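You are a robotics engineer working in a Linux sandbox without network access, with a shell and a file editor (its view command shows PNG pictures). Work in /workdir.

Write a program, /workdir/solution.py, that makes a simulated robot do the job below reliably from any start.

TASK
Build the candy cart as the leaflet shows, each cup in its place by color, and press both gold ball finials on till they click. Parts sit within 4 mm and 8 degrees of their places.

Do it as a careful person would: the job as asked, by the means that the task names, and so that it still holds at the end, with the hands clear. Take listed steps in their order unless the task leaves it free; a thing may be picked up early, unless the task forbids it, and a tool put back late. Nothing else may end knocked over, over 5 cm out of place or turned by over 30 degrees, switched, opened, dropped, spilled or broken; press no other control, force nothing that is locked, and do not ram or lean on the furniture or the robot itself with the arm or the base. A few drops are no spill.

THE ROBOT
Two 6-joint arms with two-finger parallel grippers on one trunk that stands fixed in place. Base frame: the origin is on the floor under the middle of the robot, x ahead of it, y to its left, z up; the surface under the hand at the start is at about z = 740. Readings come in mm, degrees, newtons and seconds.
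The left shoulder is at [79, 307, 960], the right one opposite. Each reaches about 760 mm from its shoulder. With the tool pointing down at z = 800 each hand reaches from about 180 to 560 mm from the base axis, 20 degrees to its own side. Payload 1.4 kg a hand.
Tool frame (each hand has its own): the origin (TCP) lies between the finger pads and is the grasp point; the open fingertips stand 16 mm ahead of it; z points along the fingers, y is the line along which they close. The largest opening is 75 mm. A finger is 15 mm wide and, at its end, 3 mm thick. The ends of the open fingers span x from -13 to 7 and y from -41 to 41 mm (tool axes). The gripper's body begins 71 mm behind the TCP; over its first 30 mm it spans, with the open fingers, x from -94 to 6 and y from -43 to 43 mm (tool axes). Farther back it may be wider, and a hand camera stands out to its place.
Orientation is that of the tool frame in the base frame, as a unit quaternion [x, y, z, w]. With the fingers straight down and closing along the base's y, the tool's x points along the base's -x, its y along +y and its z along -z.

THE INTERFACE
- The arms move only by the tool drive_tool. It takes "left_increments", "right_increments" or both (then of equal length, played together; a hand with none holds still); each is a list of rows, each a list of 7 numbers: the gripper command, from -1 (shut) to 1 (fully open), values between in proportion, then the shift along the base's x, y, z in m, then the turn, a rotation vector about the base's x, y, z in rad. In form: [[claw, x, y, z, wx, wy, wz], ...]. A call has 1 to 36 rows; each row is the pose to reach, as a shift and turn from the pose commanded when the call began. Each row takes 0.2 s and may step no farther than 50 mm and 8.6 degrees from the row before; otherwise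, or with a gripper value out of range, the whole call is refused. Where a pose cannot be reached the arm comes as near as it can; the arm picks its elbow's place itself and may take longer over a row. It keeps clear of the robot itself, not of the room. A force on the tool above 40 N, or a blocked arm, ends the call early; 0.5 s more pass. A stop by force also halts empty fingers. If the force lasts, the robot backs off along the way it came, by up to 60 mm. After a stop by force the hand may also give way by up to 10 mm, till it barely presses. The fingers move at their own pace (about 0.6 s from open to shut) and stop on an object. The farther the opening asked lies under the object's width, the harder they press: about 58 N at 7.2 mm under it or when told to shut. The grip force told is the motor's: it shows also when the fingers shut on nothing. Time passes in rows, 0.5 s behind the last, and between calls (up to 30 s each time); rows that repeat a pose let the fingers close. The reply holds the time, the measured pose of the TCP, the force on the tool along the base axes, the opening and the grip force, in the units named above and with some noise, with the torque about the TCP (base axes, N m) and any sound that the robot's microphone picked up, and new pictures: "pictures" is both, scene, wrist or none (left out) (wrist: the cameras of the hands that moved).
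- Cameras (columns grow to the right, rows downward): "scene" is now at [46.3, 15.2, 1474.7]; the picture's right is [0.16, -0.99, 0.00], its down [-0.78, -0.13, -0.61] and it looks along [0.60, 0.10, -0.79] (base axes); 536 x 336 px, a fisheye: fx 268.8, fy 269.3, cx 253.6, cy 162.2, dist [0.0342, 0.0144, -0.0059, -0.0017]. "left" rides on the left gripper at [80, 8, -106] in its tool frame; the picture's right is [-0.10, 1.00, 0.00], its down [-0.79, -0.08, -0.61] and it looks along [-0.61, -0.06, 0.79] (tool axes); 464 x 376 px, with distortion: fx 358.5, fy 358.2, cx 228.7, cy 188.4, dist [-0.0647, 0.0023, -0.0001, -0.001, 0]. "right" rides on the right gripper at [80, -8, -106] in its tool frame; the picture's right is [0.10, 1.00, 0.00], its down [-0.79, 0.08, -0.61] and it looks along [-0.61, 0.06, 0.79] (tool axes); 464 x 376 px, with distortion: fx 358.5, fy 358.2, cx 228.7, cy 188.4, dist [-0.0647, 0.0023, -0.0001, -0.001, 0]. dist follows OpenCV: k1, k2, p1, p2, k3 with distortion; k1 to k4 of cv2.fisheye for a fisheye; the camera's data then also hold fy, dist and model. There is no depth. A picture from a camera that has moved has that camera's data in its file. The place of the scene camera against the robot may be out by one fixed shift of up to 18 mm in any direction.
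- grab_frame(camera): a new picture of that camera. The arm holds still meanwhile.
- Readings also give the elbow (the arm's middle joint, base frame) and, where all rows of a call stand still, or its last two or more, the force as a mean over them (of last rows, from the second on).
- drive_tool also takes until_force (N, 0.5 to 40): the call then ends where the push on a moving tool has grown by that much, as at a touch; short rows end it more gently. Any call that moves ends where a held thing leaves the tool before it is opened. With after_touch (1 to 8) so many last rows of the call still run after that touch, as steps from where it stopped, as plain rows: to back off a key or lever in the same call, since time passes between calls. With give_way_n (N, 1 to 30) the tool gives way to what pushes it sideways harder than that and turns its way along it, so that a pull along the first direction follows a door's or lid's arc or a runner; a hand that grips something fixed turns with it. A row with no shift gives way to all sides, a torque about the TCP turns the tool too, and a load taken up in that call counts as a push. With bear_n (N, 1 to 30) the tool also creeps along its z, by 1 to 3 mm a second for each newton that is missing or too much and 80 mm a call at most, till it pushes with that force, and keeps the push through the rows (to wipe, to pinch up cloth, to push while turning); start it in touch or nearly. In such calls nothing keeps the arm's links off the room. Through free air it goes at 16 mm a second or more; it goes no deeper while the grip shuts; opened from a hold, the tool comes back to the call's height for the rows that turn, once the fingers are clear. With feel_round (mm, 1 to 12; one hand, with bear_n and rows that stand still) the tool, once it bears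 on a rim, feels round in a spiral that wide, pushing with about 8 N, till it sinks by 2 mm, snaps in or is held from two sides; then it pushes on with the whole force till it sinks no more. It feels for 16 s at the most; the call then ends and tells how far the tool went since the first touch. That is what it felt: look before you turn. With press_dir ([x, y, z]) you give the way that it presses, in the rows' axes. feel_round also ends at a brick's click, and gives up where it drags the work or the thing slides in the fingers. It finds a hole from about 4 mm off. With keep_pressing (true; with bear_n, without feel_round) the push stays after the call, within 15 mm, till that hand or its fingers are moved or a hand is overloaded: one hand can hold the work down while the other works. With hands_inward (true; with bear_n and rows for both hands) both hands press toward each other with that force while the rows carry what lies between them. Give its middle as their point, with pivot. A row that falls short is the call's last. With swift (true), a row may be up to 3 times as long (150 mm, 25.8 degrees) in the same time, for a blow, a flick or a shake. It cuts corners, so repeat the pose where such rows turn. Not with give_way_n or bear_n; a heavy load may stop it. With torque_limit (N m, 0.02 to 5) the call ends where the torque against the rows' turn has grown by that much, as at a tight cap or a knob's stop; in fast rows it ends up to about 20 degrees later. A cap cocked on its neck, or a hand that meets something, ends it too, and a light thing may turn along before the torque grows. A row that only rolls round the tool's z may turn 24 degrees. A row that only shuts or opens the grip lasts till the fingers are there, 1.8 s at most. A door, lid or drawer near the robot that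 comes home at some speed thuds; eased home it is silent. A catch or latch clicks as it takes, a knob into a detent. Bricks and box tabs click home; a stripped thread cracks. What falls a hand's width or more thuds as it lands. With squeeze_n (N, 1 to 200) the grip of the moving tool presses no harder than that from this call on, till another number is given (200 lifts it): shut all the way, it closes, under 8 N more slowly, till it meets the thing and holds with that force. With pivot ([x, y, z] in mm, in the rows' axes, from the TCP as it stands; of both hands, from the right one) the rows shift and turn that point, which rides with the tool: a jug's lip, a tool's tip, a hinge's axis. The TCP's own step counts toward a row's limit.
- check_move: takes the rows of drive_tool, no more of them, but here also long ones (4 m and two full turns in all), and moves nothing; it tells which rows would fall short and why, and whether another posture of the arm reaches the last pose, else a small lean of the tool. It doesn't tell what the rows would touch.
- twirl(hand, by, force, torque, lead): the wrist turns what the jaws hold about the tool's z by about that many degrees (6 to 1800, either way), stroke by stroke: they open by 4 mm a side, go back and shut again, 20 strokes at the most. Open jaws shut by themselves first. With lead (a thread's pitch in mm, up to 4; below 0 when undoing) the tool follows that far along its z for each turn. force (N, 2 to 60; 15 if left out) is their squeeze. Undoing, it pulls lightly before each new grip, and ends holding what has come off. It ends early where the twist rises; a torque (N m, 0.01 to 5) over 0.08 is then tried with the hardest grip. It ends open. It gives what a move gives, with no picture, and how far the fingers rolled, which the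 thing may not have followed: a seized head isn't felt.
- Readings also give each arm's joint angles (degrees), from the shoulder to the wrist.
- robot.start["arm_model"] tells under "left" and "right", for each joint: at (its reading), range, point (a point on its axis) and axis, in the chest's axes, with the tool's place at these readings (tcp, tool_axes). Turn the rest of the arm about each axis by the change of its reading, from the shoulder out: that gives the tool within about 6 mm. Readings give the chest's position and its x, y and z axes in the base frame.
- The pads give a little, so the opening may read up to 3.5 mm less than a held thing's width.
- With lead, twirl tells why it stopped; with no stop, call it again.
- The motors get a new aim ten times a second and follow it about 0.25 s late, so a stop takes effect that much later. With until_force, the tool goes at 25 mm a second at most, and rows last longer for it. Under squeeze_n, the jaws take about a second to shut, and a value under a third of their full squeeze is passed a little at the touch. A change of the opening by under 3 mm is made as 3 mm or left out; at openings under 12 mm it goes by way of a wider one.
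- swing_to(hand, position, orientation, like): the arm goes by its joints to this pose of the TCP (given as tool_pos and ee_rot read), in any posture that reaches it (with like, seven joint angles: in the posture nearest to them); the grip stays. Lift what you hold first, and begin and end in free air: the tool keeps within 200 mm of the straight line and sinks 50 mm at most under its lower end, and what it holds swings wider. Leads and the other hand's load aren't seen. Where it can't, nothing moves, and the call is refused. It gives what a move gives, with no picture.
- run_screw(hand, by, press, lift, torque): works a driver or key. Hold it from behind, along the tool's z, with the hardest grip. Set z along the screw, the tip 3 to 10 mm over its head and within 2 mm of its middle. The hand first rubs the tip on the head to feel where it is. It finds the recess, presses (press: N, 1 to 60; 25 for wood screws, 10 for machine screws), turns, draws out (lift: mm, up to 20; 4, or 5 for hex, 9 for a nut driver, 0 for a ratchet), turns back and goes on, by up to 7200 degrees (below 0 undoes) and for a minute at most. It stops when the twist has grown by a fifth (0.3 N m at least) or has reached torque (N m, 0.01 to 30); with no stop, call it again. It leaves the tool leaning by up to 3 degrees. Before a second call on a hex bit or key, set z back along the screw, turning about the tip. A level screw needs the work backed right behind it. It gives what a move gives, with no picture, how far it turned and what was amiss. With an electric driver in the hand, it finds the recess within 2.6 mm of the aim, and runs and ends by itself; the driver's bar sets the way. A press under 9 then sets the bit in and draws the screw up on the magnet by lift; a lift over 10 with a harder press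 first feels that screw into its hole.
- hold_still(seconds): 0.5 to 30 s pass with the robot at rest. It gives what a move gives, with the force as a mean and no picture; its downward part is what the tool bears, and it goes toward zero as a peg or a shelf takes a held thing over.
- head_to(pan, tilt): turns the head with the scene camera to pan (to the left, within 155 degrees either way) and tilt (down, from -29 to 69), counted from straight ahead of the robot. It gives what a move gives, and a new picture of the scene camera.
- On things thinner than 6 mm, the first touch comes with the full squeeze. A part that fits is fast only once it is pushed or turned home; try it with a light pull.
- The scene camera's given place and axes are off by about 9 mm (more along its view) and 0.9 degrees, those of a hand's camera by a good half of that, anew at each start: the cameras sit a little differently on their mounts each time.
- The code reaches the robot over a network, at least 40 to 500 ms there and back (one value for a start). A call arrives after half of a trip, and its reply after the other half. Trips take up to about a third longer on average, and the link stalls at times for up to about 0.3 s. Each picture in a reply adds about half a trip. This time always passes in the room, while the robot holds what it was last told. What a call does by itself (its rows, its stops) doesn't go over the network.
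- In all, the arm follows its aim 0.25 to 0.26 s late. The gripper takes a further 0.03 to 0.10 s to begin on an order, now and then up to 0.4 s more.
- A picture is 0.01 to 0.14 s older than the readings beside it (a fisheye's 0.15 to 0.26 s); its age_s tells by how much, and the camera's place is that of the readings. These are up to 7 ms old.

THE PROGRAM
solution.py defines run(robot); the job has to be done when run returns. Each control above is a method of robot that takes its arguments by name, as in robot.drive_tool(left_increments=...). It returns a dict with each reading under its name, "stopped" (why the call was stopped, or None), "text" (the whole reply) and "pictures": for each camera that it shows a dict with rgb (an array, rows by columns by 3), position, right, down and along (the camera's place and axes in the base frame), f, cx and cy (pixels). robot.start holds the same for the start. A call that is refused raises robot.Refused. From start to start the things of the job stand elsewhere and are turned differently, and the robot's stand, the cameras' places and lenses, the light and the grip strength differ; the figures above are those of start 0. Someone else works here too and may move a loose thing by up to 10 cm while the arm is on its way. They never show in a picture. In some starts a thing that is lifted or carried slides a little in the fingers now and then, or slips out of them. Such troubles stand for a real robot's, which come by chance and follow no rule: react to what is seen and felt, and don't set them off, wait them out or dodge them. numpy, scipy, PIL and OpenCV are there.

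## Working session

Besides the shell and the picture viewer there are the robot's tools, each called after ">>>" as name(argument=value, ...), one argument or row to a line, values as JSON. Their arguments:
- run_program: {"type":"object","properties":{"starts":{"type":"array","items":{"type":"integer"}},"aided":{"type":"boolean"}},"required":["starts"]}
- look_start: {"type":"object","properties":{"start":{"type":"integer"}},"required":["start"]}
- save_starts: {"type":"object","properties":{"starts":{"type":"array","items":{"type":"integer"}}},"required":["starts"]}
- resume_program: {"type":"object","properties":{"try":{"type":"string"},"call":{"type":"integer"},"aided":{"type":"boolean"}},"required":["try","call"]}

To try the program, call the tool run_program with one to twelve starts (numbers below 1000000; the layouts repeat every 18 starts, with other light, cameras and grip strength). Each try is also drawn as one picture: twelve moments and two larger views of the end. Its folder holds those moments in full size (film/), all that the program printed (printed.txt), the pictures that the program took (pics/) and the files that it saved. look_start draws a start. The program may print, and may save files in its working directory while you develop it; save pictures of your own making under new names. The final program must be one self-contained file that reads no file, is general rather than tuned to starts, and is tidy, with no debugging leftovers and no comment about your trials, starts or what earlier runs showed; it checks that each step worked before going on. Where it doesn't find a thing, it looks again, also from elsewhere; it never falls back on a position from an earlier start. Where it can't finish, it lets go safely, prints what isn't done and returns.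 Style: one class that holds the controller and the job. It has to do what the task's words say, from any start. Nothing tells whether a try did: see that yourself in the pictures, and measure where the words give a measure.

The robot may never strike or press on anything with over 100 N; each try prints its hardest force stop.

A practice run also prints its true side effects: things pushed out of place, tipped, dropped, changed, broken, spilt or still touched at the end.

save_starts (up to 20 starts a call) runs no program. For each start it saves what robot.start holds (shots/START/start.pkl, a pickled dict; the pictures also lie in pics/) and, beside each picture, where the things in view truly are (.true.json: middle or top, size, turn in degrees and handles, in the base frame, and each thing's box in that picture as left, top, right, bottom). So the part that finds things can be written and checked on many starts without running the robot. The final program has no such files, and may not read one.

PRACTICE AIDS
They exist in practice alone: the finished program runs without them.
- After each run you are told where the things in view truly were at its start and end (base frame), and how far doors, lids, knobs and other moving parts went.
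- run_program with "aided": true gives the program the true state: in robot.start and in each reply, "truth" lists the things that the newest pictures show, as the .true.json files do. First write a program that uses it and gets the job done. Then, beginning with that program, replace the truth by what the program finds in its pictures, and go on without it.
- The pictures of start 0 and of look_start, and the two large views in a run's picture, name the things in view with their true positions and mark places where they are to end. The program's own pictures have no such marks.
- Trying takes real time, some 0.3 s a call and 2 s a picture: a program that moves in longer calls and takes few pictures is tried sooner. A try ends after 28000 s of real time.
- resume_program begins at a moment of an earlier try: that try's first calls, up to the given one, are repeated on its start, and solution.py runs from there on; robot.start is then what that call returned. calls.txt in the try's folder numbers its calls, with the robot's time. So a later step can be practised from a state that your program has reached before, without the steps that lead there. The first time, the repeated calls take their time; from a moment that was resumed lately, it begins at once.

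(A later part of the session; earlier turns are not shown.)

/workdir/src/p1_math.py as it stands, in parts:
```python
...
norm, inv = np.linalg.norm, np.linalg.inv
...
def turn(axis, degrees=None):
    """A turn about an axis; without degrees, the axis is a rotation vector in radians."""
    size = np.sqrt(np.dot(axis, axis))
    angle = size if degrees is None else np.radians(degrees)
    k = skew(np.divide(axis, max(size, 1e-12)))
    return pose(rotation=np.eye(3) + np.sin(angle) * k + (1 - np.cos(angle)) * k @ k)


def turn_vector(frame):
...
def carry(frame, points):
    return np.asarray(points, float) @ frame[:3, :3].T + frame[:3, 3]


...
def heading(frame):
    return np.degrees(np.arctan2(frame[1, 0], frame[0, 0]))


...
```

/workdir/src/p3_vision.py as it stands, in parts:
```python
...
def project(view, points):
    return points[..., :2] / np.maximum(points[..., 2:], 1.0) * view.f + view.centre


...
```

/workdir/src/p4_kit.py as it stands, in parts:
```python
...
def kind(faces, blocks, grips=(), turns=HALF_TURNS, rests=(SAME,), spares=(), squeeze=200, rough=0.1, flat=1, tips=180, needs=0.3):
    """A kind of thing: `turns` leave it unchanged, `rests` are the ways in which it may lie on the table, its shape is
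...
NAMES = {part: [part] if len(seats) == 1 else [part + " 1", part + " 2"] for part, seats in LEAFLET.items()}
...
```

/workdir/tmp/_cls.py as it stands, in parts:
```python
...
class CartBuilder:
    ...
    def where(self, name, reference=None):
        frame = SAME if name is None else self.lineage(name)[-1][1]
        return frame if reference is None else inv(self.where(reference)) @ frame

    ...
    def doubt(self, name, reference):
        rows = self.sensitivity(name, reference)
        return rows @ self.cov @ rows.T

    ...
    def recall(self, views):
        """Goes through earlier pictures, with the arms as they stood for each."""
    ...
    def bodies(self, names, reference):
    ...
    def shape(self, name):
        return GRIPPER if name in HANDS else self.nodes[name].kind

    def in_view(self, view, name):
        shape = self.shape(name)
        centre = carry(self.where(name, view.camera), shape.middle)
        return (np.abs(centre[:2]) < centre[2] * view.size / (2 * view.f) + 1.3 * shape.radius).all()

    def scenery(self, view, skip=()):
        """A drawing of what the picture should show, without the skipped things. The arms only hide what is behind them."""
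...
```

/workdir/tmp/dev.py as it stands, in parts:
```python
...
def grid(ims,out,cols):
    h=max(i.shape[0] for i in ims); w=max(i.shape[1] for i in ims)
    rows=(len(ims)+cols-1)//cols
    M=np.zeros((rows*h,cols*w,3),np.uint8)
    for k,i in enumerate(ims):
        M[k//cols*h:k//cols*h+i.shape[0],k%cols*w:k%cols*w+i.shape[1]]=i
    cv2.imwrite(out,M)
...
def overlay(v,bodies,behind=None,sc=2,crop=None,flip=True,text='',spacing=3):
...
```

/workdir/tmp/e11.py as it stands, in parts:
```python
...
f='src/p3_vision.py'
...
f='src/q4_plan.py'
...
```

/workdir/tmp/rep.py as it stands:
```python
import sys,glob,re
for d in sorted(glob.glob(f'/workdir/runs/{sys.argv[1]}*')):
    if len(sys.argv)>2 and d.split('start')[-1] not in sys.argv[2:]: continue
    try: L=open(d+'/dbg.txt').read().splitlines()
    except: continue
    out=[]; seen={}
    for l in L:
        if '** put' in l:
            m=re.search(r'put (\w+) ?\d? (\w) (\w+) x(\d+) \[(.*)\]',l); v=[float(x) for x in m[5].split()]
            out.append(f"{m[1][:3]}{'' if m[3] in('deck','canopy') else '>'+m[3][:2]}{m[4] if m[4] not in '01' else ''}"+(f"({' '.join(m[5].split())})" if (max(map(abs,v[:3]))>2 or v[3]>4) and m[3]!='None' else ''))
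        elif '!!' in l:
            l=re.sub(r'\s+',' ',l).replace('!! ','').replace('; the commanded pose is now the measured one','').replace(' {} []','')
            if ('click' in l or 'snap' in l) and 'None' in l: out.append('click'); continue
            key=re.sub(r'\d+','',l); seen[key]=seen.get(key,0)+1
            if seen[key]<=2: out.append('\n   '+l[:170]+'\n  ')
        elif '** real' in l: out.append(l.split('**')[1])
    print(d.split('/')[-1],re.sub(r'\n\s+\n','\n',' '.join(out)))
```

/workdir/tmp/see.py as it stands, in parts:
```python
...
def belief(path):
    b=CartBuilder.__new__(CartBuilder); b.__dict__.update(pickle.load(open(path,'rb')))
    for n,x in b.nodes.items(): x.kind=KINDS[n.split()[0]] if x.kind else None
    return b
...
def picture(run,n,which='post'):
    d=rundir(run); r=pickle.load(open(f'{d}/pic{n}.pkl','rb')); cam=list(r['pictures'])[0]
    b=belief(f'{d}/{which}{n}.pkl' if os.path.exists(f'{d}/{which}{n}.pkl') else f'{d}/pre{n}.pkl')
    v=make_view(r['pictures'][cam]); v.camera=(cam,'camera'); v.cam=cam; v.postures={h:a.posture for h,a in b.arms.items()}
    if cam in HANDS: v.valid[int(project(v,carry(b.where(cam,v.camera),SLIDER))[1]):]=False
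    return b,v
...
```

```bash
cd /workdir/tmp; python3 rep.py 032; grep -v 'look' ../runs/032_start36/dbg.txt | head -60 | cut -c1-200
```

```text
032_start36 whe whe 
   [86] TROUBLE no arm can fit the pin 2
   [86] TROUBLE no arm can fit the pin 2
   pin  real 468 cpu 202
032_start38 dec>No whe whe pin3 pin han tea ora pur rai3 rai2 upr upr2 
   [661] TROUBLE the canopy won't go in
   can>No12 
   [843] TROUBLE the canopy won't go in
   can>No12 can>No12 
   [1215] TROUBLE there is no room to set the canopy down
   [1216] TROUBLE there is no room to set the canopy down
    real 2978 cpu 408
032_start40 dec>No whe whe pin pin han tea ora pur rai rai upr2 upr can click bal2 click bal2 boa2  real 1363 cpu 189
032_start41 dec>No whe whe pin(-0.3 -1.4 -4. 0.7) pin han2 tea ora pur rai rai upr upr3 can click bal click bal boa  real 1574 cpu 211
[0] == step survey t=0
[30]   find rack 12 True [245.  304.4 758. ] -> [245.  304.4 758. ] [ 0. -0.  1.]
[30]   find deck 12 True [364.3  -6.1 806. ] -> [364.3  -6.1 806. ] [0. 0. 1.]
[30]   find canopy 12 True [ 572.9 -252.6  757.3] -> [ 572.9 -252.6  757.3] [-0.  0.  1.]
[30] == step wheel t=46
[30]  take wheel 2 left #1 w6 cost 1.2 tilt 0 at [244.8 357.  836. ]
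[41]   held 5.4 [-1.6  0.   1.5  0.3 -0.3 -0. ]
[48]   adv 29.0 [ -0.  -36.2   0.2   0.2] -> [  0.2 -29.    0.    0.2] 29.0
[50]   adv 24.0 [  0.2 -29.    0.    0.2] -> [  0.1 -22.5  -0.2   0.2] 22.5
[52]   adv -2.0 [  0.1 -22.5  -0.2   0.2] -> [-0.1 -0.2 -0.1  0.8] 0.2
[53]   in hand [-2.4 -0.   2.   0.1  0.   0. ]
[57] ** put wheel 2 l deck x1 [-0.  -0.6 -0.2  0.7]
[57] == step wheel t=120
[57]  take wheel 1 right #2 w6 cost 1.2 tilt 46 at [245.  234.2 831.1]
[69]   held 5.1 [ 1.6  0.   1.4 -0.4 -0.4  0.1]
[77]   adv 29.0 [ 0.1 35.5 -0.   0. ] -> [ 0.1 28.9 -0.   0.2] 28.9
[79]   adv 24.0 [ 0.1 28.9 -0.   0.2] -> [-0.6 23.7 -0.3  0.3] 23.7
[81]   adv -2.0 [-0.6 23.7 -0.3  0.3] -> [ 0.  -0.   0.1  0.6] -0.0
[82]   in hand [ 2.7 -0.   1.4 -0.1 -2.   0.1]
[86] ** put wheel 1 r deck x1 [ 0.7  0.2 -0.1  0.1]
[86] == step pin t=169
[86] !! TROUBLE no arm can fit the pin 2
[86] == step pin t=169
[86] !! TROUBLE no arm can fit the pin 2
[86] == step pin t=169
[86] !! TROUBLE no arm can fit the pin 2
[86] == step pin t=169
[86]  take pin 1 right #10 w12.7 cost 4.9 tilt 10 at [ 205.3 -125.7  771.9]
[97]   held 11.1 [-0.  -0.  -0.1  0.  -0.1  0. ]
[104]   adv 7.3 [ 0.3 -0.1 13.4  0.4] -> [0.9 0.5 7.  0.5] 7.0
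[105]   adv 2.3 [0.9 0.5 7.  0.5] -> [ 0.5 -0.4  1.9  0.3] 1.9
[106]   adv -2.0 [ 0.5 -0.4  1.9  0.3] -> [ 0.8  0.7 -1.8  0.1] -1.8
[107]   in hand [ 0.7  0.  -0.2 -0.2 -1.6 -0. ]
[111] ** put pin 1 r deck x1 [-0.2  0.3  0.5  2.4]
[111] == step pin t=219
[111] !! TROUBLE no arm can fit the pin 2
[111] == step pin t=219
[111] !! TROUBLE no arm can fit the pin 2
[111] == step pin t=219
[111] !! TROUBLE no arm can fit the pin 2
[111] == step pin t=219
[111] !! TROUBLE no arm can fit the pin 2
[111] == step pin t=219
[111] !! TROUBLE no arm can fit the pin 2
[111] == step pin t=219
[111] !! TROUBLE no arm can fit the pin 2
[111] == step pin t=219
[111] !! TROUBLE no arm can fit the pin 2
[111] == step pin t=219
[111] !! TROUBLE no arm can fit the pin 2
[111] == step pin t=219
[111] !! TROUBLE no arm can fit the pin 2
[111] == step pin t=219
[111] !! TROUBLE no arm can fit the pin 2
[116] == end t=251
[116] ** real 468 cpu 202
```

View /workdir/runs/032_start36/film.png

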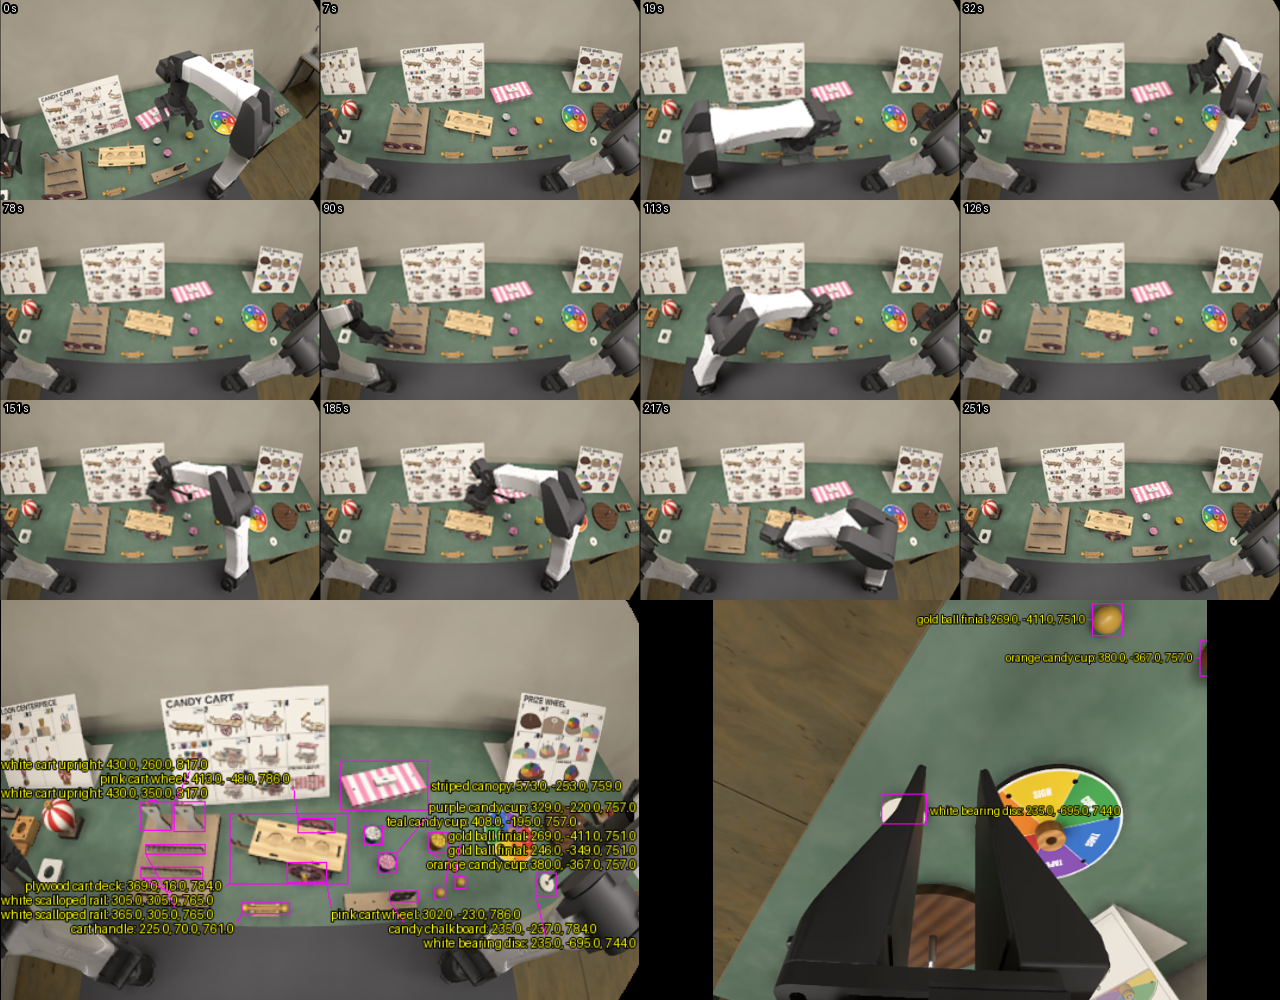

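```bash
cd /workdir/tmp; cat why.py; python3 - <<'EOF'
from see import *
for ck in (30,86):
    b=belief(f'/workdir/runs/032_start36/ck{ck}.pkl')
    for n in ('pin 1','pin 2','deck','wheel 1','wheel 2'):
        F=b.where(n); print(ck,n,F[:3,3].round(1),F[:3,2].round(2),round(heading(F)), b.where(n,'deck')[:3,3].round())
EOF
ls ../runs/032_start36/pic*.pkl | head -40 | xargs -n1 basename | tr '\n' ' '
```

```text
from see import *
def why(b,name,frame,out,play,L=None):
    L=L or b.layout()
    for hand in HANDS:
        shape=b.nodes[name].kind; st=grip_stations(shape,frame,out); P,room=b.postures(hand,st); room=room.reshape(st.shape[:3]).min(2); ok=room>1
        blocks=b.blocks(L,name); cr=crowding(shape,frame,st,blocks,play,ok); ok2=np.isfinite(cr)
        hull={n:round(float(clearance(carry(frame,shape.hull)+[[out],[out+35*Z]],0,b.blocks({n:L[n]})[1:]).min()),1) for n in L if n!=name}
        s=f'{hand} reach {ok.sum()} (best room {room.max():.0f}) uncrowded {ok2.sum()} hull { {n:v for n,v in hull.items() if v<8} }'
        if ok.any() and not ok2.any():
            pl,r=gripper_balls(round(shape.grips[0].width+play)); pts=carry_all(st[ok].reshape(-1,4,4),pl)
            C={n:clearance(pts,r,b.blocks({n:L[n]})).reshape(-1,5).min(1) for n in L if n!=name}; k=np.min(list(C.values()),0).argmax(); s+=f' crowd { {n:round(float(v[k]),1) for n,v in C.items() if v[k]<8} }'
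        if ok2.any():
            Q=P.reshape(*ok.shape,5,6)[ok2][:,::2].reshape(-1,6); C={n:clearance(*b.outline(hand,Q),b.blocks({n:L[n]})).reshape(-1,3).min(1) for n in L if n!=name}; k=np.min(list(C.values()),0).argmax(); s+=f' arm { {n:round(float(v[k]),1) for n,v in C.items() if v[k]<8} }'
        print('  ',s)
if __name__=='__main__':
    b=belief(f'{rundir(sys.argv[1])}/ck{sys.argv[2]}.pkl'); part,names,seats=b.next_seats(); L=b.layout(); print(part,names,L['deck'][:2,3],heading(L['deck']))
    for n in names: print('take',n,L[n][:3,3]); why(b,n,L[n],LIFT*Z,WIDE)
    for p in seats: print('leave',(L[p.base]@p.frame)[:3,3]); why(b,names[0],L[p.base]@p.frame,L[p.base][:3,:3]@p.out,LOOSE)
30 pin 1 [ 203.2 -125.3  740. ] [-0. -0.  1.] 0 [ 153. -130.  -66.]
30 pin 2 [ 194.4 -233.   769. ] [ 0.  0. -1.] 180 [ 260. -115.  -37.]
30 deck [364.   -5.6 806. ] [0. 0. 1.] -103 [ 0. -0.  0.]
30 wheel 1 [244.6 252.6 791. ] [0.   0.16 0.99] 90 [-225. -174.  -15.]
30 wheel 2 [244.8 357.  791. ] [ 0. -0.  1.] 90 [-327. -197.  -15.]
86 pin 1 [ 202.9 -125.7  740. ] [-0. -0.  1.] 0 [ 152. -133.  -66.]
86 pin 2 [ 194.  -233.6  769. ] [ 0.  0. -1.] 180 [ 259. -119.  -38.]
86 deck [365.7  -6.1 805.9] [0. 0. 1.] -102 [0. 0. 0.]
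86 wheel 1 [415.  -48.3 786.6] [0.1  0.48 0.87] 78 [ 31.  57. -19.]
86 wheel 2 [303.1 -23.  786.1] [-0.01 -0.06  1.  ] -103 [ 30. -58. -20.]
pic101.pkl pic107.pkl pic11.pkl pic111.pkl pic13.pkl pic15.pkl pic19.pkl pic21.pkl pic23.pkl pic25.pkl pic27.pkl pic29.pkl pic33.pkl pic36.pkl pic4.pkl pic41.pkl pic43.pkl pic45.pkl pic48.pkl pic50.pkl pic52.pkl pic53.pkl pic57.pkl pic61.pkl pic65.pkl pic69.pkl pic7.pkl pic71.pkl pic73.pkl pic77.pkl pic79.pkl pic81.pkl pic82.pkl pic86.pkl pic89.pkl pic9.pkl pic90.pkl pic92.pkl pic97.pkl pic99.pkl 
```

```bash
cd /workdir/tmp; awk '/step canopy/{f=1} f' ../runs/032_start38/dbg.txt | head -75 | cut -c1-190
```

```text
[516] == step canopy t=833
[516]  take canopy right #15 w22 cost 2.0 tilt 50 at [ 748.7 -321.2  778.8]
[519]  look r canopy:0.86/895/6/2.5
[525]  look r canopy:0.85/992/24/2.1
[531]  look r canopy:0.82/1115/3/1.2 canopy:0.82/1113/0/1.2
[531]   held 21.7 [-1.4  0.   0.8  0.1 -0.  -0.3]
[533]  look r deck:0.00/0/0/0.0 canopy:0.82/1119/1/0.1 canopy:0.82/1120/0/0.1
[535]   watch ['right', 'left'] [501.1  69.  941.7] [ 0.  -0.8 -0.6]
[536]  look r deck:0.00/0/0/0.0 canopy:0.82/1120/1/0.0 canopy:0.82/1112/0/0.0
[537]  look l deck:0.41/120/1/1.2 canopy:0.72/574/6/3.2 canopy:0.73/566/3/3.1
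[539]  look r deck:0.00/0/0/0.0 canopy:0.82/1116/1/0.0 canopy:0.82/1114/0/0.0
[540]  look l deck:0.41/112/2/1.1 canopy:0.73/627/3/0.9 canopy:0.73/627/0/0.9
[543]  look r deck:0.00/0/0/0.0 canopy:0.82/1116/1/0.1 canopy:0.82/1115/0/0.1
[544]  look l deck:0.47/97/0/0.6 canopy:0.73/616/1/0.7 canopy:0.73/620/0/0.6
[547]  look r deck:0.00/0/0/0.0 canopy:0.83/1124/1/0.1 canopy:0.83/1127/0/0.1
[548]  look l deck:0.56/753/1/0.4 canopy:0.74/636/3/0.6 canopy:0.74/634/0/0.8
[548]   adv 12.4 [ 0.2  0.5 18.2  0.3] -> [ 0.1  2.1 16.3  0.7] 16.4
[551]  look r deck:0.00/0/0/0.0 canopy:0.82/1124/1/0.1 canopy:0.82/1122/0/0.1
[552]  look l deck:0.38/123/0/0.3 canopy:0.73/616/1/0.8 canopy:0.73/608/0/0.8
[554]   swing canopy 1.8 1 [-0.1  0.4 18.3  0.4] -> [-2.   0.8 15.4  0.6]
[556]  look r deck:0.00/0/0/0.0 canopy:0.83/1128/1/0.1 canopy:0.82/1130/0/0.1
[557]  look l deck:0.52/774/2/0.4 canopy:0.75/621/1/0.8 canopy:0.74/622/0/0.7
[557]   adv 12.4 [-2.   0.8 15.4  0.6] -> [ 0.8  0.4 16.9  0.7] 17.7
[560]  look r deck:0.00/0/0/0.0 canopy:0.82/1125/1/0.0 canopy:0.82/1125/0/0.0
[561]  look l deck:0.50/96/1/0.3 canopy:0.72/634/0/0.4 canopy:0.73/630/0/0.4
[568]   swing canopy 1.8 2 [-0.1 -0.7 18.2  0.3] -> [-1.4  0.5 16.2  0.4]
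[570]  look r deck:0.00/0/0/0.0 canopy:0.83/1126/1/0.1 canopy:0.82/1122/0/0.1
[571]  look l deck:0.54/731/1/0.3 canopy:0.73/622/0/0.4 canopy:0.74/627/0/0.4
[571]   adv 12.4 [-1.4  0.5 16.2  0.4] -> [ 0.6  1.  17.1  0.9] 18.0
[574]  look r deck:0.00/0/0/0.0 canopy:0.83/1130/1/0.0 canopy:0.83/1126/0/0.0
[575]  look l deck:0.49/89/0/0.2 canopy:0.73/620/1/0.4 canopy:0.72/618/0/0.4
[576]   swing canopy 1.8 3 [ 0.1  0.  18.7  0.1] -> [-2.9  1.7 15.1  0.7]
[578]  look r deck:0.00/0/0/0.0 canopy:0.83/1131/1/0.0 canopy:0.83/1130/0/0.0
[579]  look l deck:0.55/740/1/0.2 canopy:0.73/627/3/1.1 canopy:0.73/631/0/1.1
[579]   adv 12.4 [-2.9  1.7 15.1  0.7] -> [-0.4  0.9 16.1  0.4] 16.2
[582]  look r deck:0.00/0/0/0.0 canopy:0.83/1126/1/0.1 canopy:0.83/1129/0/0.1
[583]  look l deck:0.48/89/0/0.3 canopy:0.72/622/1/0.8 canopy:0.72/619/0/0.8
[586]   swing canopy 2.5 4 [ 0.2  0.  19.2  0.2] -> [-2.2  1.5 14.9  0.6]
[588]  look r deck:0.00/0/0/0.0 canopy:0.83/1119/1/0.1 canopy:0.83/1129/0/0.1
[589]  look l deck:0.53/738/3/0.7 canopy:0.74/628/1/0.8 canopy:0.74/618/0/0.7
[589]   adv 12.4 [-2.2  1.5 14.9  0.6] -> [ 0.9  0.4 17.1  0.8] 18.2
[592]  look r deck:0.00/0/0/0.0 canopy:0.83/1130/1/0.0 canopy:0.83/1129/0/0.0
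[593]  look l deck:0.47/82/0/0.2 canopy:0.72/602/1/0.4 canopy:0.72/602/0/0.4
[596]  look r deck:0.00/0/0/0.0 canopy:0.83/1127/0/0.1 canopy:0.83/1129/0/0.1
[597]  look l deck:0.54/738/2/0.6 canopy:0.73/628/1/0.5 canopy:0.73/627/0/0.6
[597]   adv 12.4 [-0.2  0.2 19.5  0.2] -> [ 0.5  2.  16.8  0.6] 17.5
[600]   watch ['right', 'left'] [505.2 106.8 952.2] [ 0.  -0.8 -0.6]
[601]  look r deck:0.00/0/0/0.0 canopy:0.83/1126/0/0.1 canopy:0.83/1128/0/0.1
[602]  look l deck:0.43/113/1/0.3 canopy:0.73/574/6/1.7 canopy:0.73/574/1/1.6
[604]  look r deck:0.00/0/0/0.0 canopy:0.83/1130/0/0.1 canopy:0.83/1125/0/0.1
[605]  look l deck:0.45/115/1/0.4 canopy:0.73/566/1/1.0 canopy:0.73/564/0/0.9
[606]   swing canopy 1.8 6 [ 0.3 -0.2 19.6  0.2] -> [-1.5  0.  14.9  0.4]
[608]  look r deck:0.00/0/0/0.0 canopy:0.83/1130/1/0.0 canopy:0.83/1130/0/0.0
[609]  look l deck:0.55/776/0/0.1 canopy:0.75/590/5/0.9 canopy:0.75/585/0/1.1
[609]   adv 12.4 [-1.5  0.  14.9  0.4] -> [ 0.5  0.3 16.4  0.6] 17.1
[612]  look r deck:0.00/0/0/0.0 canopy:0.83/1128/0/0.1 canopy:0.83/1125/0/0.1
[613]  look l deck:0.48/112/1/0.1 canopy:0.74/573/0/0.8 canopy:0.74/565/0/0.7
[614]   swing canopy 3 7 [-0.3 -0.4 19.4  0.2] -> [-2.1  0.5 15.8  0.3]
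[616]  look r deck:0.00/0/0/0.0 canopy:0.83/1136/1/0.1 canopy:0.83/1137/0/0.1
[617]  look l deck:0.54/738/1/0.7 canopy:0.75/599/1/0.8 canopy:0.76/585/0/0.7
[617]   adv 12.4 [-2.1  0.5 15.8  0.3] -> [ 0.2  0.9 16.6  0.7] 17.3
[620]  look r deck:0.00/0/0/0.0 canopy:0.84/1139/0/0.1 canopy:0.84/1133/0/0.1
[621]  look l deck:0.46/114/1/0.4 canopy:0.74/576/2/0.6 canopy:0.74/573/0/0.6
[622]   swing canopy 1.8 8 [ 0.   0.2 19.2  0.4] -> [-2.   1.2 15.5  0.2]
[624]  look r deck:0.00/0/0/0.0 canopy:0.84/1136/1/0.1 canopy:0.84/1133/0/0.0
[625]  look l deck:0.53/728/2/0.7 canopy:0.76/603/0/0.2 canopy:0.76/602/0/0.3
[625]   adv 12.4 [-2.   1.2 15.5  0.2] -> [ 0.2  1.5 16.5  0.7] 17.1
[628]   watch ['right', 'left'] [503.  107.1 950.9] [-0.  -0.8 -0.6]
[629]  look r deck:0.00/0/0/0.0 canopy:0.83/1135/0/0.0 canopy:0.83/1143/0/0.0
[630]  look l deck:0.43/117/0/0.2 canopy:0.74/564/11/1.5 canopy:0.75/571/0/1.5
[632]  look r deck:0.00/0/0/0.0 canopy:0.83/1140/1/0.1 canopy:0.84/1134/0/0.1
[633]  look l deck:0.42/111/0/0.4 canopy:0.73/566/4/1.5 canopy:0.74/563/1/1.4
[634]   swing canopy 2.5 9 [-0.2 -0.1 18.3  0.2] -> [-2.9  0.1 14.9  0.5]
[636]  look r deck:0.00/0/0/0.0 canopy:0.84/1140/1/0.2 canopy:0.83/1142/0/0.2
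[637]  look l deck:0.57/817/1/1.1 canopy:0.75/575/5/1.1 canopy:0.74/577/0/1.1
```

```bash
cd /workdir/tmp; python3 - <<'EOF'
from see import *
b=belief('/workdir/runs/032_start36/ck30.pkl')
ims=[]
for n in (4,7,9,11,13,15,19,21,23,25,27,29):
    b0,v=picture('032_start36',n,'pre')
    for v in b.recall([v]):
        if b.in_view(v,'pin 2'):
            c=project(v,carry(b.where('pin 2',v.camera),[0,0,14]))
            if (c>0).all() and (c<v.size).all():
                im=overlay(v,b.bodies(['pin 1','pin 2'],v.camera),b.scenery(v,['pin 1','pin 2']),sc=3,crop=50,text=str(n),spacing=4)
                s=400/max(im.shape[:2]); ims.append(cv2.resize(im,None,fx=s,fy=s,interpolation=cv2.INTER_AREA))
grid(ims,'/tmp/see.png',3)
EOF
```

```text
(no output)
```

View /tmp/see.png

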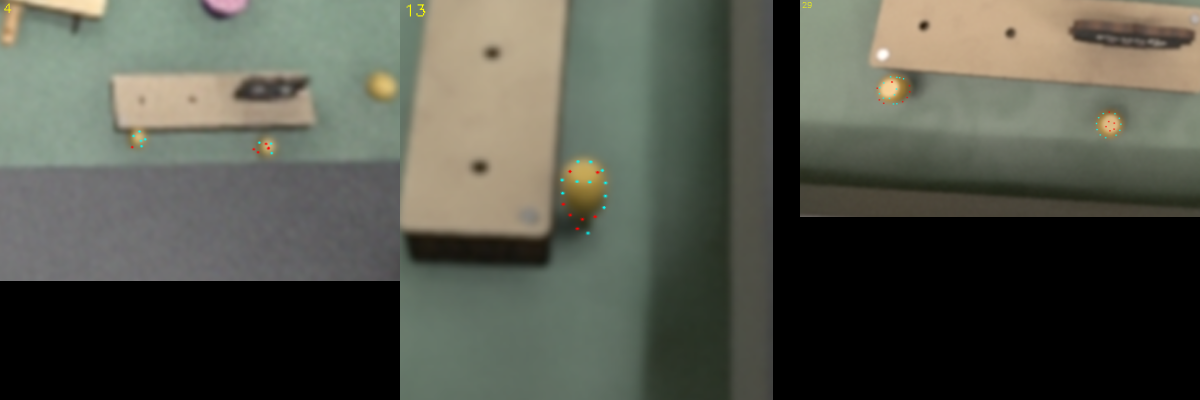

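```bash
cd /workdir/tmp; python3 see.py 032_start38 540 548 557:none 601:none; grep -E 'upright' ../runs/032_start38/dbg.txt | grep -v look | cut -c1-150
```

```text
[422] == step upright t=680
[422]  take upright 1 left #24 w44 cost 1.1 tilt 30 at [577.5 260.1 868.8]
[448] ** put upright 1 l deck x1 [ 0.1 -0.2  0.4  0.1]
[448] == step upright t=717
[448]  take upright 2 left #24 w44 cost 0.5 tilt 30 at [577.8 350.3 868.8]
[461]  take upright 2 right #72 w6 cost 6.0 tilt 40 at [306.2 119.3 876.3]
[508]   swing upright 2 1.8 1 [ 0.   0.3 14.3  1.3] -> [-0.5 -2.1  4.4  1.5]
[516] ** put upright 2 r deck x2 [0.  0.  0.9 0.8]
```

View /tmp/see.png

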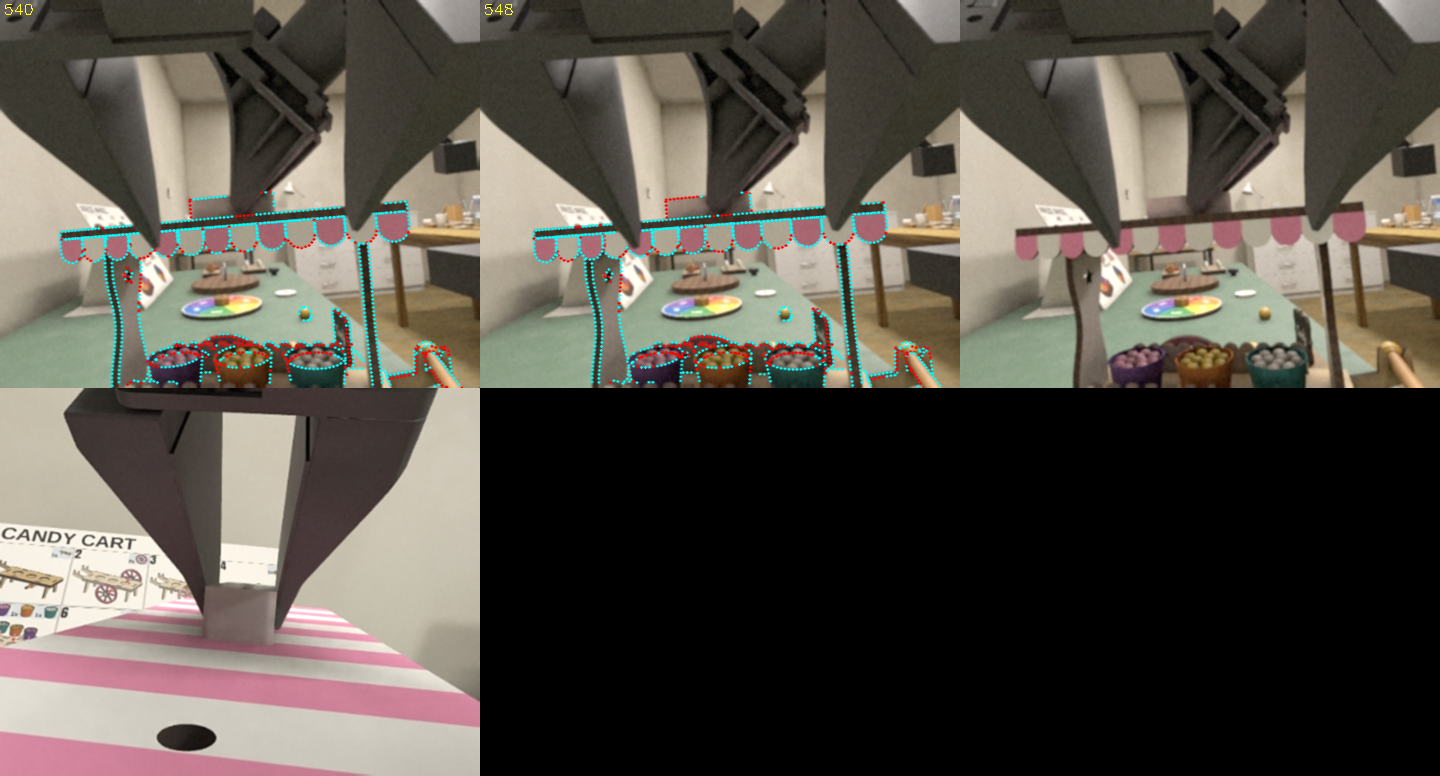

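```bash
cd /workdir/tmp; python3 - <<'EOF'
from see import *
d='/workdir/runs/032_start38'
cks=sorted(int(f.split('ck')[-1][:-4]) for f in glob.glob(d+'/ck*.pkl'))
print(cks[-14:])
b=belief(f'{d}/ck{cks[-1]}.pkl')
for n in ('deck','upright 1','upright 2','canopy','rail 1','rail 2','handle'):
    F=b.where(n); print(n,carry(F,b.nodes[n].kind.middle).round(1),round(heading(F),1), b.where(n,'deck')[:3,3].round(1), np.degrees(turn_vector(b.where(n,'deck')@inv(turn(Z,90*round(heading(b.where(n,'deck'))/90))))).round(2))
for n in (540,548,557,597,637,655):
    try: b=belief(f'{d}/post{n}.pkl')
    except: continue
    print(n,[carry(b.where(u,'deck'),(0,0,124)).round(1) for u in NAMES['upright']], b.where('canopy','deck')[:3,3].round(1), round(heading(b.where('canopy','deck')),2), np.sqrt(np.diag(b.doubt('canopy','upright 1'))*[1,1,1,3283,3283,3283]).round(2))
EOF
awk '/step canopy/{f=1} f' ../runs/032_start38/dbg.txt | grep -v look | sed -n '22,200p' | cut -c1-150 | head -70
```

```text
[389, 422, 448, 516, 661, 843, 1036, 1214, 1215, 1216, 1217, 1218, 1219, 1222]
deck [487.7 -73.1 783.7] -16.0 [0. 0. 0.] [0. 0. 0.]
upright 1 [417.2 -56.7 864.1] 71.8 [-95.6   0.5  -0.6] [ 4.15  0.17 -2.14]
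upright 2 [ 602.8 -111.   863.5] 74.5 [97.9 -4.5 -0.6] [0.27 0.06 0.48]
canopy [510.7 -86.3 946.5] -15.0 [  2.3  -6.4 138.7] [ 0.38 -0.7   0.96]
rail 1 [520.5 -41.8 812.2] -15.9 [-0.1 39.2 -0. ] [ 0.31 -0.07  0.12]
rail 2 [ 499.3 -116.9  812.1] -16.0 [  0.2 -38.8  -0.2] [ 0.44 -0.06  0.  ]
handle [373.2 -41.5 818.1] -16.4 [-141.8   -1.2   12. ] [  0.07 -46.16  -0.34]
540 [array([-94.3,  -0.8, 124.2]), array([ 95.2,   1.1, 124.5])] [ -1.   -1.4 128.7] 0.44 [0.66 1.73 0.68 0.62 0.29 0.51]
548 [array([-94.1,  -1.3, 124.1]), array([ 95.3,   0.7, 124.4])] [  0.8   1.8 128.4] 1.21 [0.64 1.78 0.69 0.67 0.29 0.49]
557 [array([-94.2,  -1.9, 124.1]), array([ 95.2,   0.6, 124.4])] [  1.3  -0.3 129. ] 0.98 [0.65 1.88 0.72 0.72 0.29 0.49]
597 [array([-95. ,  -4.8, 123.7]), array([ 95.7,  -0.2, 124.3])] [  0.8  -0.4 128.9] 1.49 [0.65 2.09 0.73 0.84 0.29 0.43]
637 [array([-95.1,  -4.7, 123.6]), array([ 95.3,  -1.3, 124.2])] [ -0.7  -4.  127.9] 1.06 [0.69 2.35 0.77 0.96 0.3  0.46]
655 [array([-94.6,  -5.3, 123.7]), array([ 95.8,  -1.3, 124.2])] [ -0.2  -3.4 130.9] 1.46 [1.48 2.53 1.17 0.98 0.59 0.54]
[628]   watch ['right', 'left'] [503.  107.1 950.9] [-0.  -0.8 -0.6]
[634]   swing canopy 2.5 9 [-0.2 -0.1 18.3  0.2] -> [-2.9  0.1 14.9  0.5]
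[637]   adv 12.4 [-2.9  0.1 14.9  0.5] -> [-0.9 -1.  15.8  0.2] 15.8
[649]   swing canopy 1.8 10 [ 0.4  0.8 19.2  0.8] -> [-1.5  1.2 15.4  0.7]
[652]   adv 12.4 [-1.5  1.2 15.4  0.7] -> [ 0.4  2.  16.9  0.8] 17.8
[657]   swing canopy 3.5 11 [-0.5 -0.1 18.6  0.2] -> [ 0.4 -0.9 16.   0.2]
[660]   adv 12.4 [ 0.4 -0.9 16.   0.2] -> [ 1.9  1.8 17.2  1.1] 18.4
[661] !! TROUBLE the canopy won't go in
[661] == step canopy t=1061
[670] ** put canopy r None x12 [-1.1 -3.4  0.   0.6]
[670]  take canopy right #23 w22 cost 1.3 tilt 50 at [ 755.5 -324.4  778.9]
[687]   held 21.7 [-1.   0.  -0.7  0.3  0.9  0.1]
[691]   watch ['right', 'left'] [504.2 107.6 949.5] [ 0.  -0.8 -0.6]
[709]   adv 12.4 [-0.5 -0.5 18.   0.4] -> [ 1.4  2.5 16.9  1.1] 18.0
[716]   swing canopy 1.8 1 [ 0.3 -0.4 18.3  0.1] -> [-1.4  0.5 14.9  0.6]
[719]   adv 12.4 [-1.4  0.5 14.9  0.6] -> [ 1.   0.6 16.   0.6] 16.5
[727]   swing canopy 1.8 2 [-0.3  0.3 18.4  0.8] -> [-1.7  1.1 15.1  0.5]
[730]   adv 12.4 [-1.7  1.1 15.1  0.5] -> [ 1.7  1.2 16.6  0.8] 17.2
[737]   swing canopy 1.8 3 [-0.1  0.1 19.3  0.2] -> [-0.1  0.4 15.1  0.2]
[740]   adv 12.4 [-0.1  0.4 15.1  0.2] -> [ 0.5  0.3 16.1  0.4] 16.4
[748]   swing canopy 2.5 4 [-0.2  0.1 16.9  0.6] -> [-1.   1.9 14.9  0.9]
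[751]   adv 12.4 [-1.   1.9 14.9  0.9] -> [ 0.9  3.1 17.5  1.5] 19.0
[762]   adv 12.4 [ 0.1  0.1 18.9  0.4] -> [ 1.6  3.4 17.1  0.9] 18.1
[765]   watch ['right', 'left'] [502.5 107.2 949.7] [-0.  -0.8 -0.6]
[772]   swing canopy 1.8 6 [ 0.4 -0.2 17.6  0.2] -> [-0.  -1.3 13.6  0.4]
[775]   adv 12.4 [-0.  -1.3 13.6  0.4] -> [ 2.2  1.4 17.2  0.6] 17.9
[785]   swing canopy 3 7 [-0.   0.4 17.8  0.5] -> [-1.2  2.  15.6  0.7]
[788]   adv 12.4 [-1.2  2.  15.6  0.7] -> [ 1.3  1.  16.6  0.8] 17.5
[796]   swing canopy 1.8 8 [-0.4 -0.6 18.7  0.2] -> [-0.   0.2 15.6  0.4]
[799]   adv 12.4 [-0.   0.2 15.6  0.4] -> [ 2.2  1.3 17.2  0.9] 18.3
[802]   watch ['right', 'left'] [502.3 108.  950.1] [-0.  -0.8 -0.6]
[809]   swing canopy 2.5 9 [ 0.  -0.1 19.3  0.4] -> [-2.4  1.2 14.9  0.7]
[812]   adv 12.4 [-2.4  1.2 14.9  0.7] -> [ 1.   0.9 16.7  0.7] 17.7
[824]   swing canopy 1.8 10 [ 0.2 -0.1 19.   0.4] -> [ 1.1  0.2 15.8  0.2]
[827]   adv 12.4 [ 1.1  0.2 15.8  0.2] -> [ 1.   2.1 16.5  0.6] 17.1
[839]   swing canopy 3.5 11 [ 0.8  0.  19.1  0.2] -> [ 1.2  1.3 15.6  0.5]
[842]   adv 12.4 [ 1.2  1.3 15.6  0.5] -> [ 1.5  2.2 16.6  0.8] 17.5
[843] !! TROUBLE the canopy won't go in
[843] == step canopy t=1338
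[852] ** put canopy r None x12 [ 2.8 -2.8  0.   0.3]
[852]  take canopy right #23 w22 cost 3.2 tilt 50 at [ 757.9 -327.   778.8]
[873]   held 21.7 [-4.1  0.1  3.4  0.2  0.9 -0.2]
[877]   watch ['right', 'left'] [500.3 107.5 949.3] [-0.  -0.8 -0.6]
[892]   adv 12.4 [-0.2 -0.3 17.2  1.1] -> [-0.4  0.7 16.7  1. ] 17.6
[900]   swing canopy 1.8 1 [-0.4 -0.1 18.1  0.4] -> [-1.6  0.4 14.2  0.7]
[903]   adv 12.4 [-1.6  0.4 14.2  0.7] -> [ 1.7  0.  16.2  0.6] 16.4
[917]   swing canopy 1.8 2 [-0.7 -0.2 18.2  1. ] -> [ 0.1 -0.2 15.5  0.5]
[920]   adv 12.4 [ 0.1 -0.2 15.5  0.5] -> [ 1.9  0.8 16.8  0.7] 17.8
[930]   swing canopy 1.8 3 [-0.5  0.1 19.7  0.6] -> [-1.7  2.7 14.6  0.8]
[933]   adv 12.4 [-1.7  2.7 14.6  0.8] -> [ 0.7  1.4 16.9  1.1] 17.9
[943]   swing canopy 2.5 4 [-0.4  0.1 17.7  0.1] -> [-1.2  2.2 15.1  0.7]
[946]   adv 12.4 [-1.2  2.2 15.1  0.7] -> [ 0.9  2.6 16.   0.9] 16.3
[958]   adv 12.4 [ 0.2 -0.7 19.3  0.7] -> [ 2.5  1.9 16.4  0.7] 17.1
[961]   watch ['right', 'left'] [502.7 107.  949.9] [-0.  -0.8 -0.6]
[974]   swing canopy 1.8 6 [ 0.2 -0.4 19.5  0.2] -> [-0.1  0.2 15.3  0.1]
[977]   adv 12.4 [-0.1  0.2 15.3  0.1] -> [ 1.1  1.9 16.2  0.6] 16.6
[985]   swing canopy 3 7 [-0.5 -0.1 18.2  0.3] -> [-0.4  2.4 15.4  0.6]
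[988]   adv 12.4 [-0.4  2.4 15.4  0.6] -> [ 2.9  2.4 16.6  0.9] 17.3
[1000]   swing canopy 1.8 8 [-1.7 -2.4 18.3  0.4] -> [-1.7  2.4 14.5  0.7]
[1003]   adv 12.4 [-1.7  2.4 14.5  0.7] -> [ 1.1  2.5 16.7  1.1] 17.9
[1006]   watch ['right', 'left'] [503.1 106.1 952.6] [-0.  -0.8 -0.6]
[1014]   swing canopy 2.5 9 [-0.6  0.3 19.3  0.3] -> [-0.5  1.7 15.4  0.3]
[1017]   adv 12.4 [-0.5  1.7 15.4  0.3] -> [ 2.4  2.8 17.2  1.3] 18.6
[1024]   swing canopy 1.8 10 [-0.6  0.2 18.5  0.5] -> [ 1.4  1.6 15.7  0.2]
[1027]   adv 12.4 [ 1.4  1.6 15.7  0.2] -> [ 1.8  0.5 17.2  1.3] 18.4
[1032]   swing canopy 3.5 11 [-0.4  0.1 17.8  0.2] -> [ 0.6  2.7 15.7  0.6]
[1035]   adv 12.4 [ 0.6  2.7 15.7  0.6] -> [ 1.7  3.3 17.3  1.4] 18.5
[1036] !! TROUBLE the canopy won't go in
[1036] == step canopy t=1635
[1045] ** put canopy r None x12 [ 1.  -3.7  0.   0.5]
```

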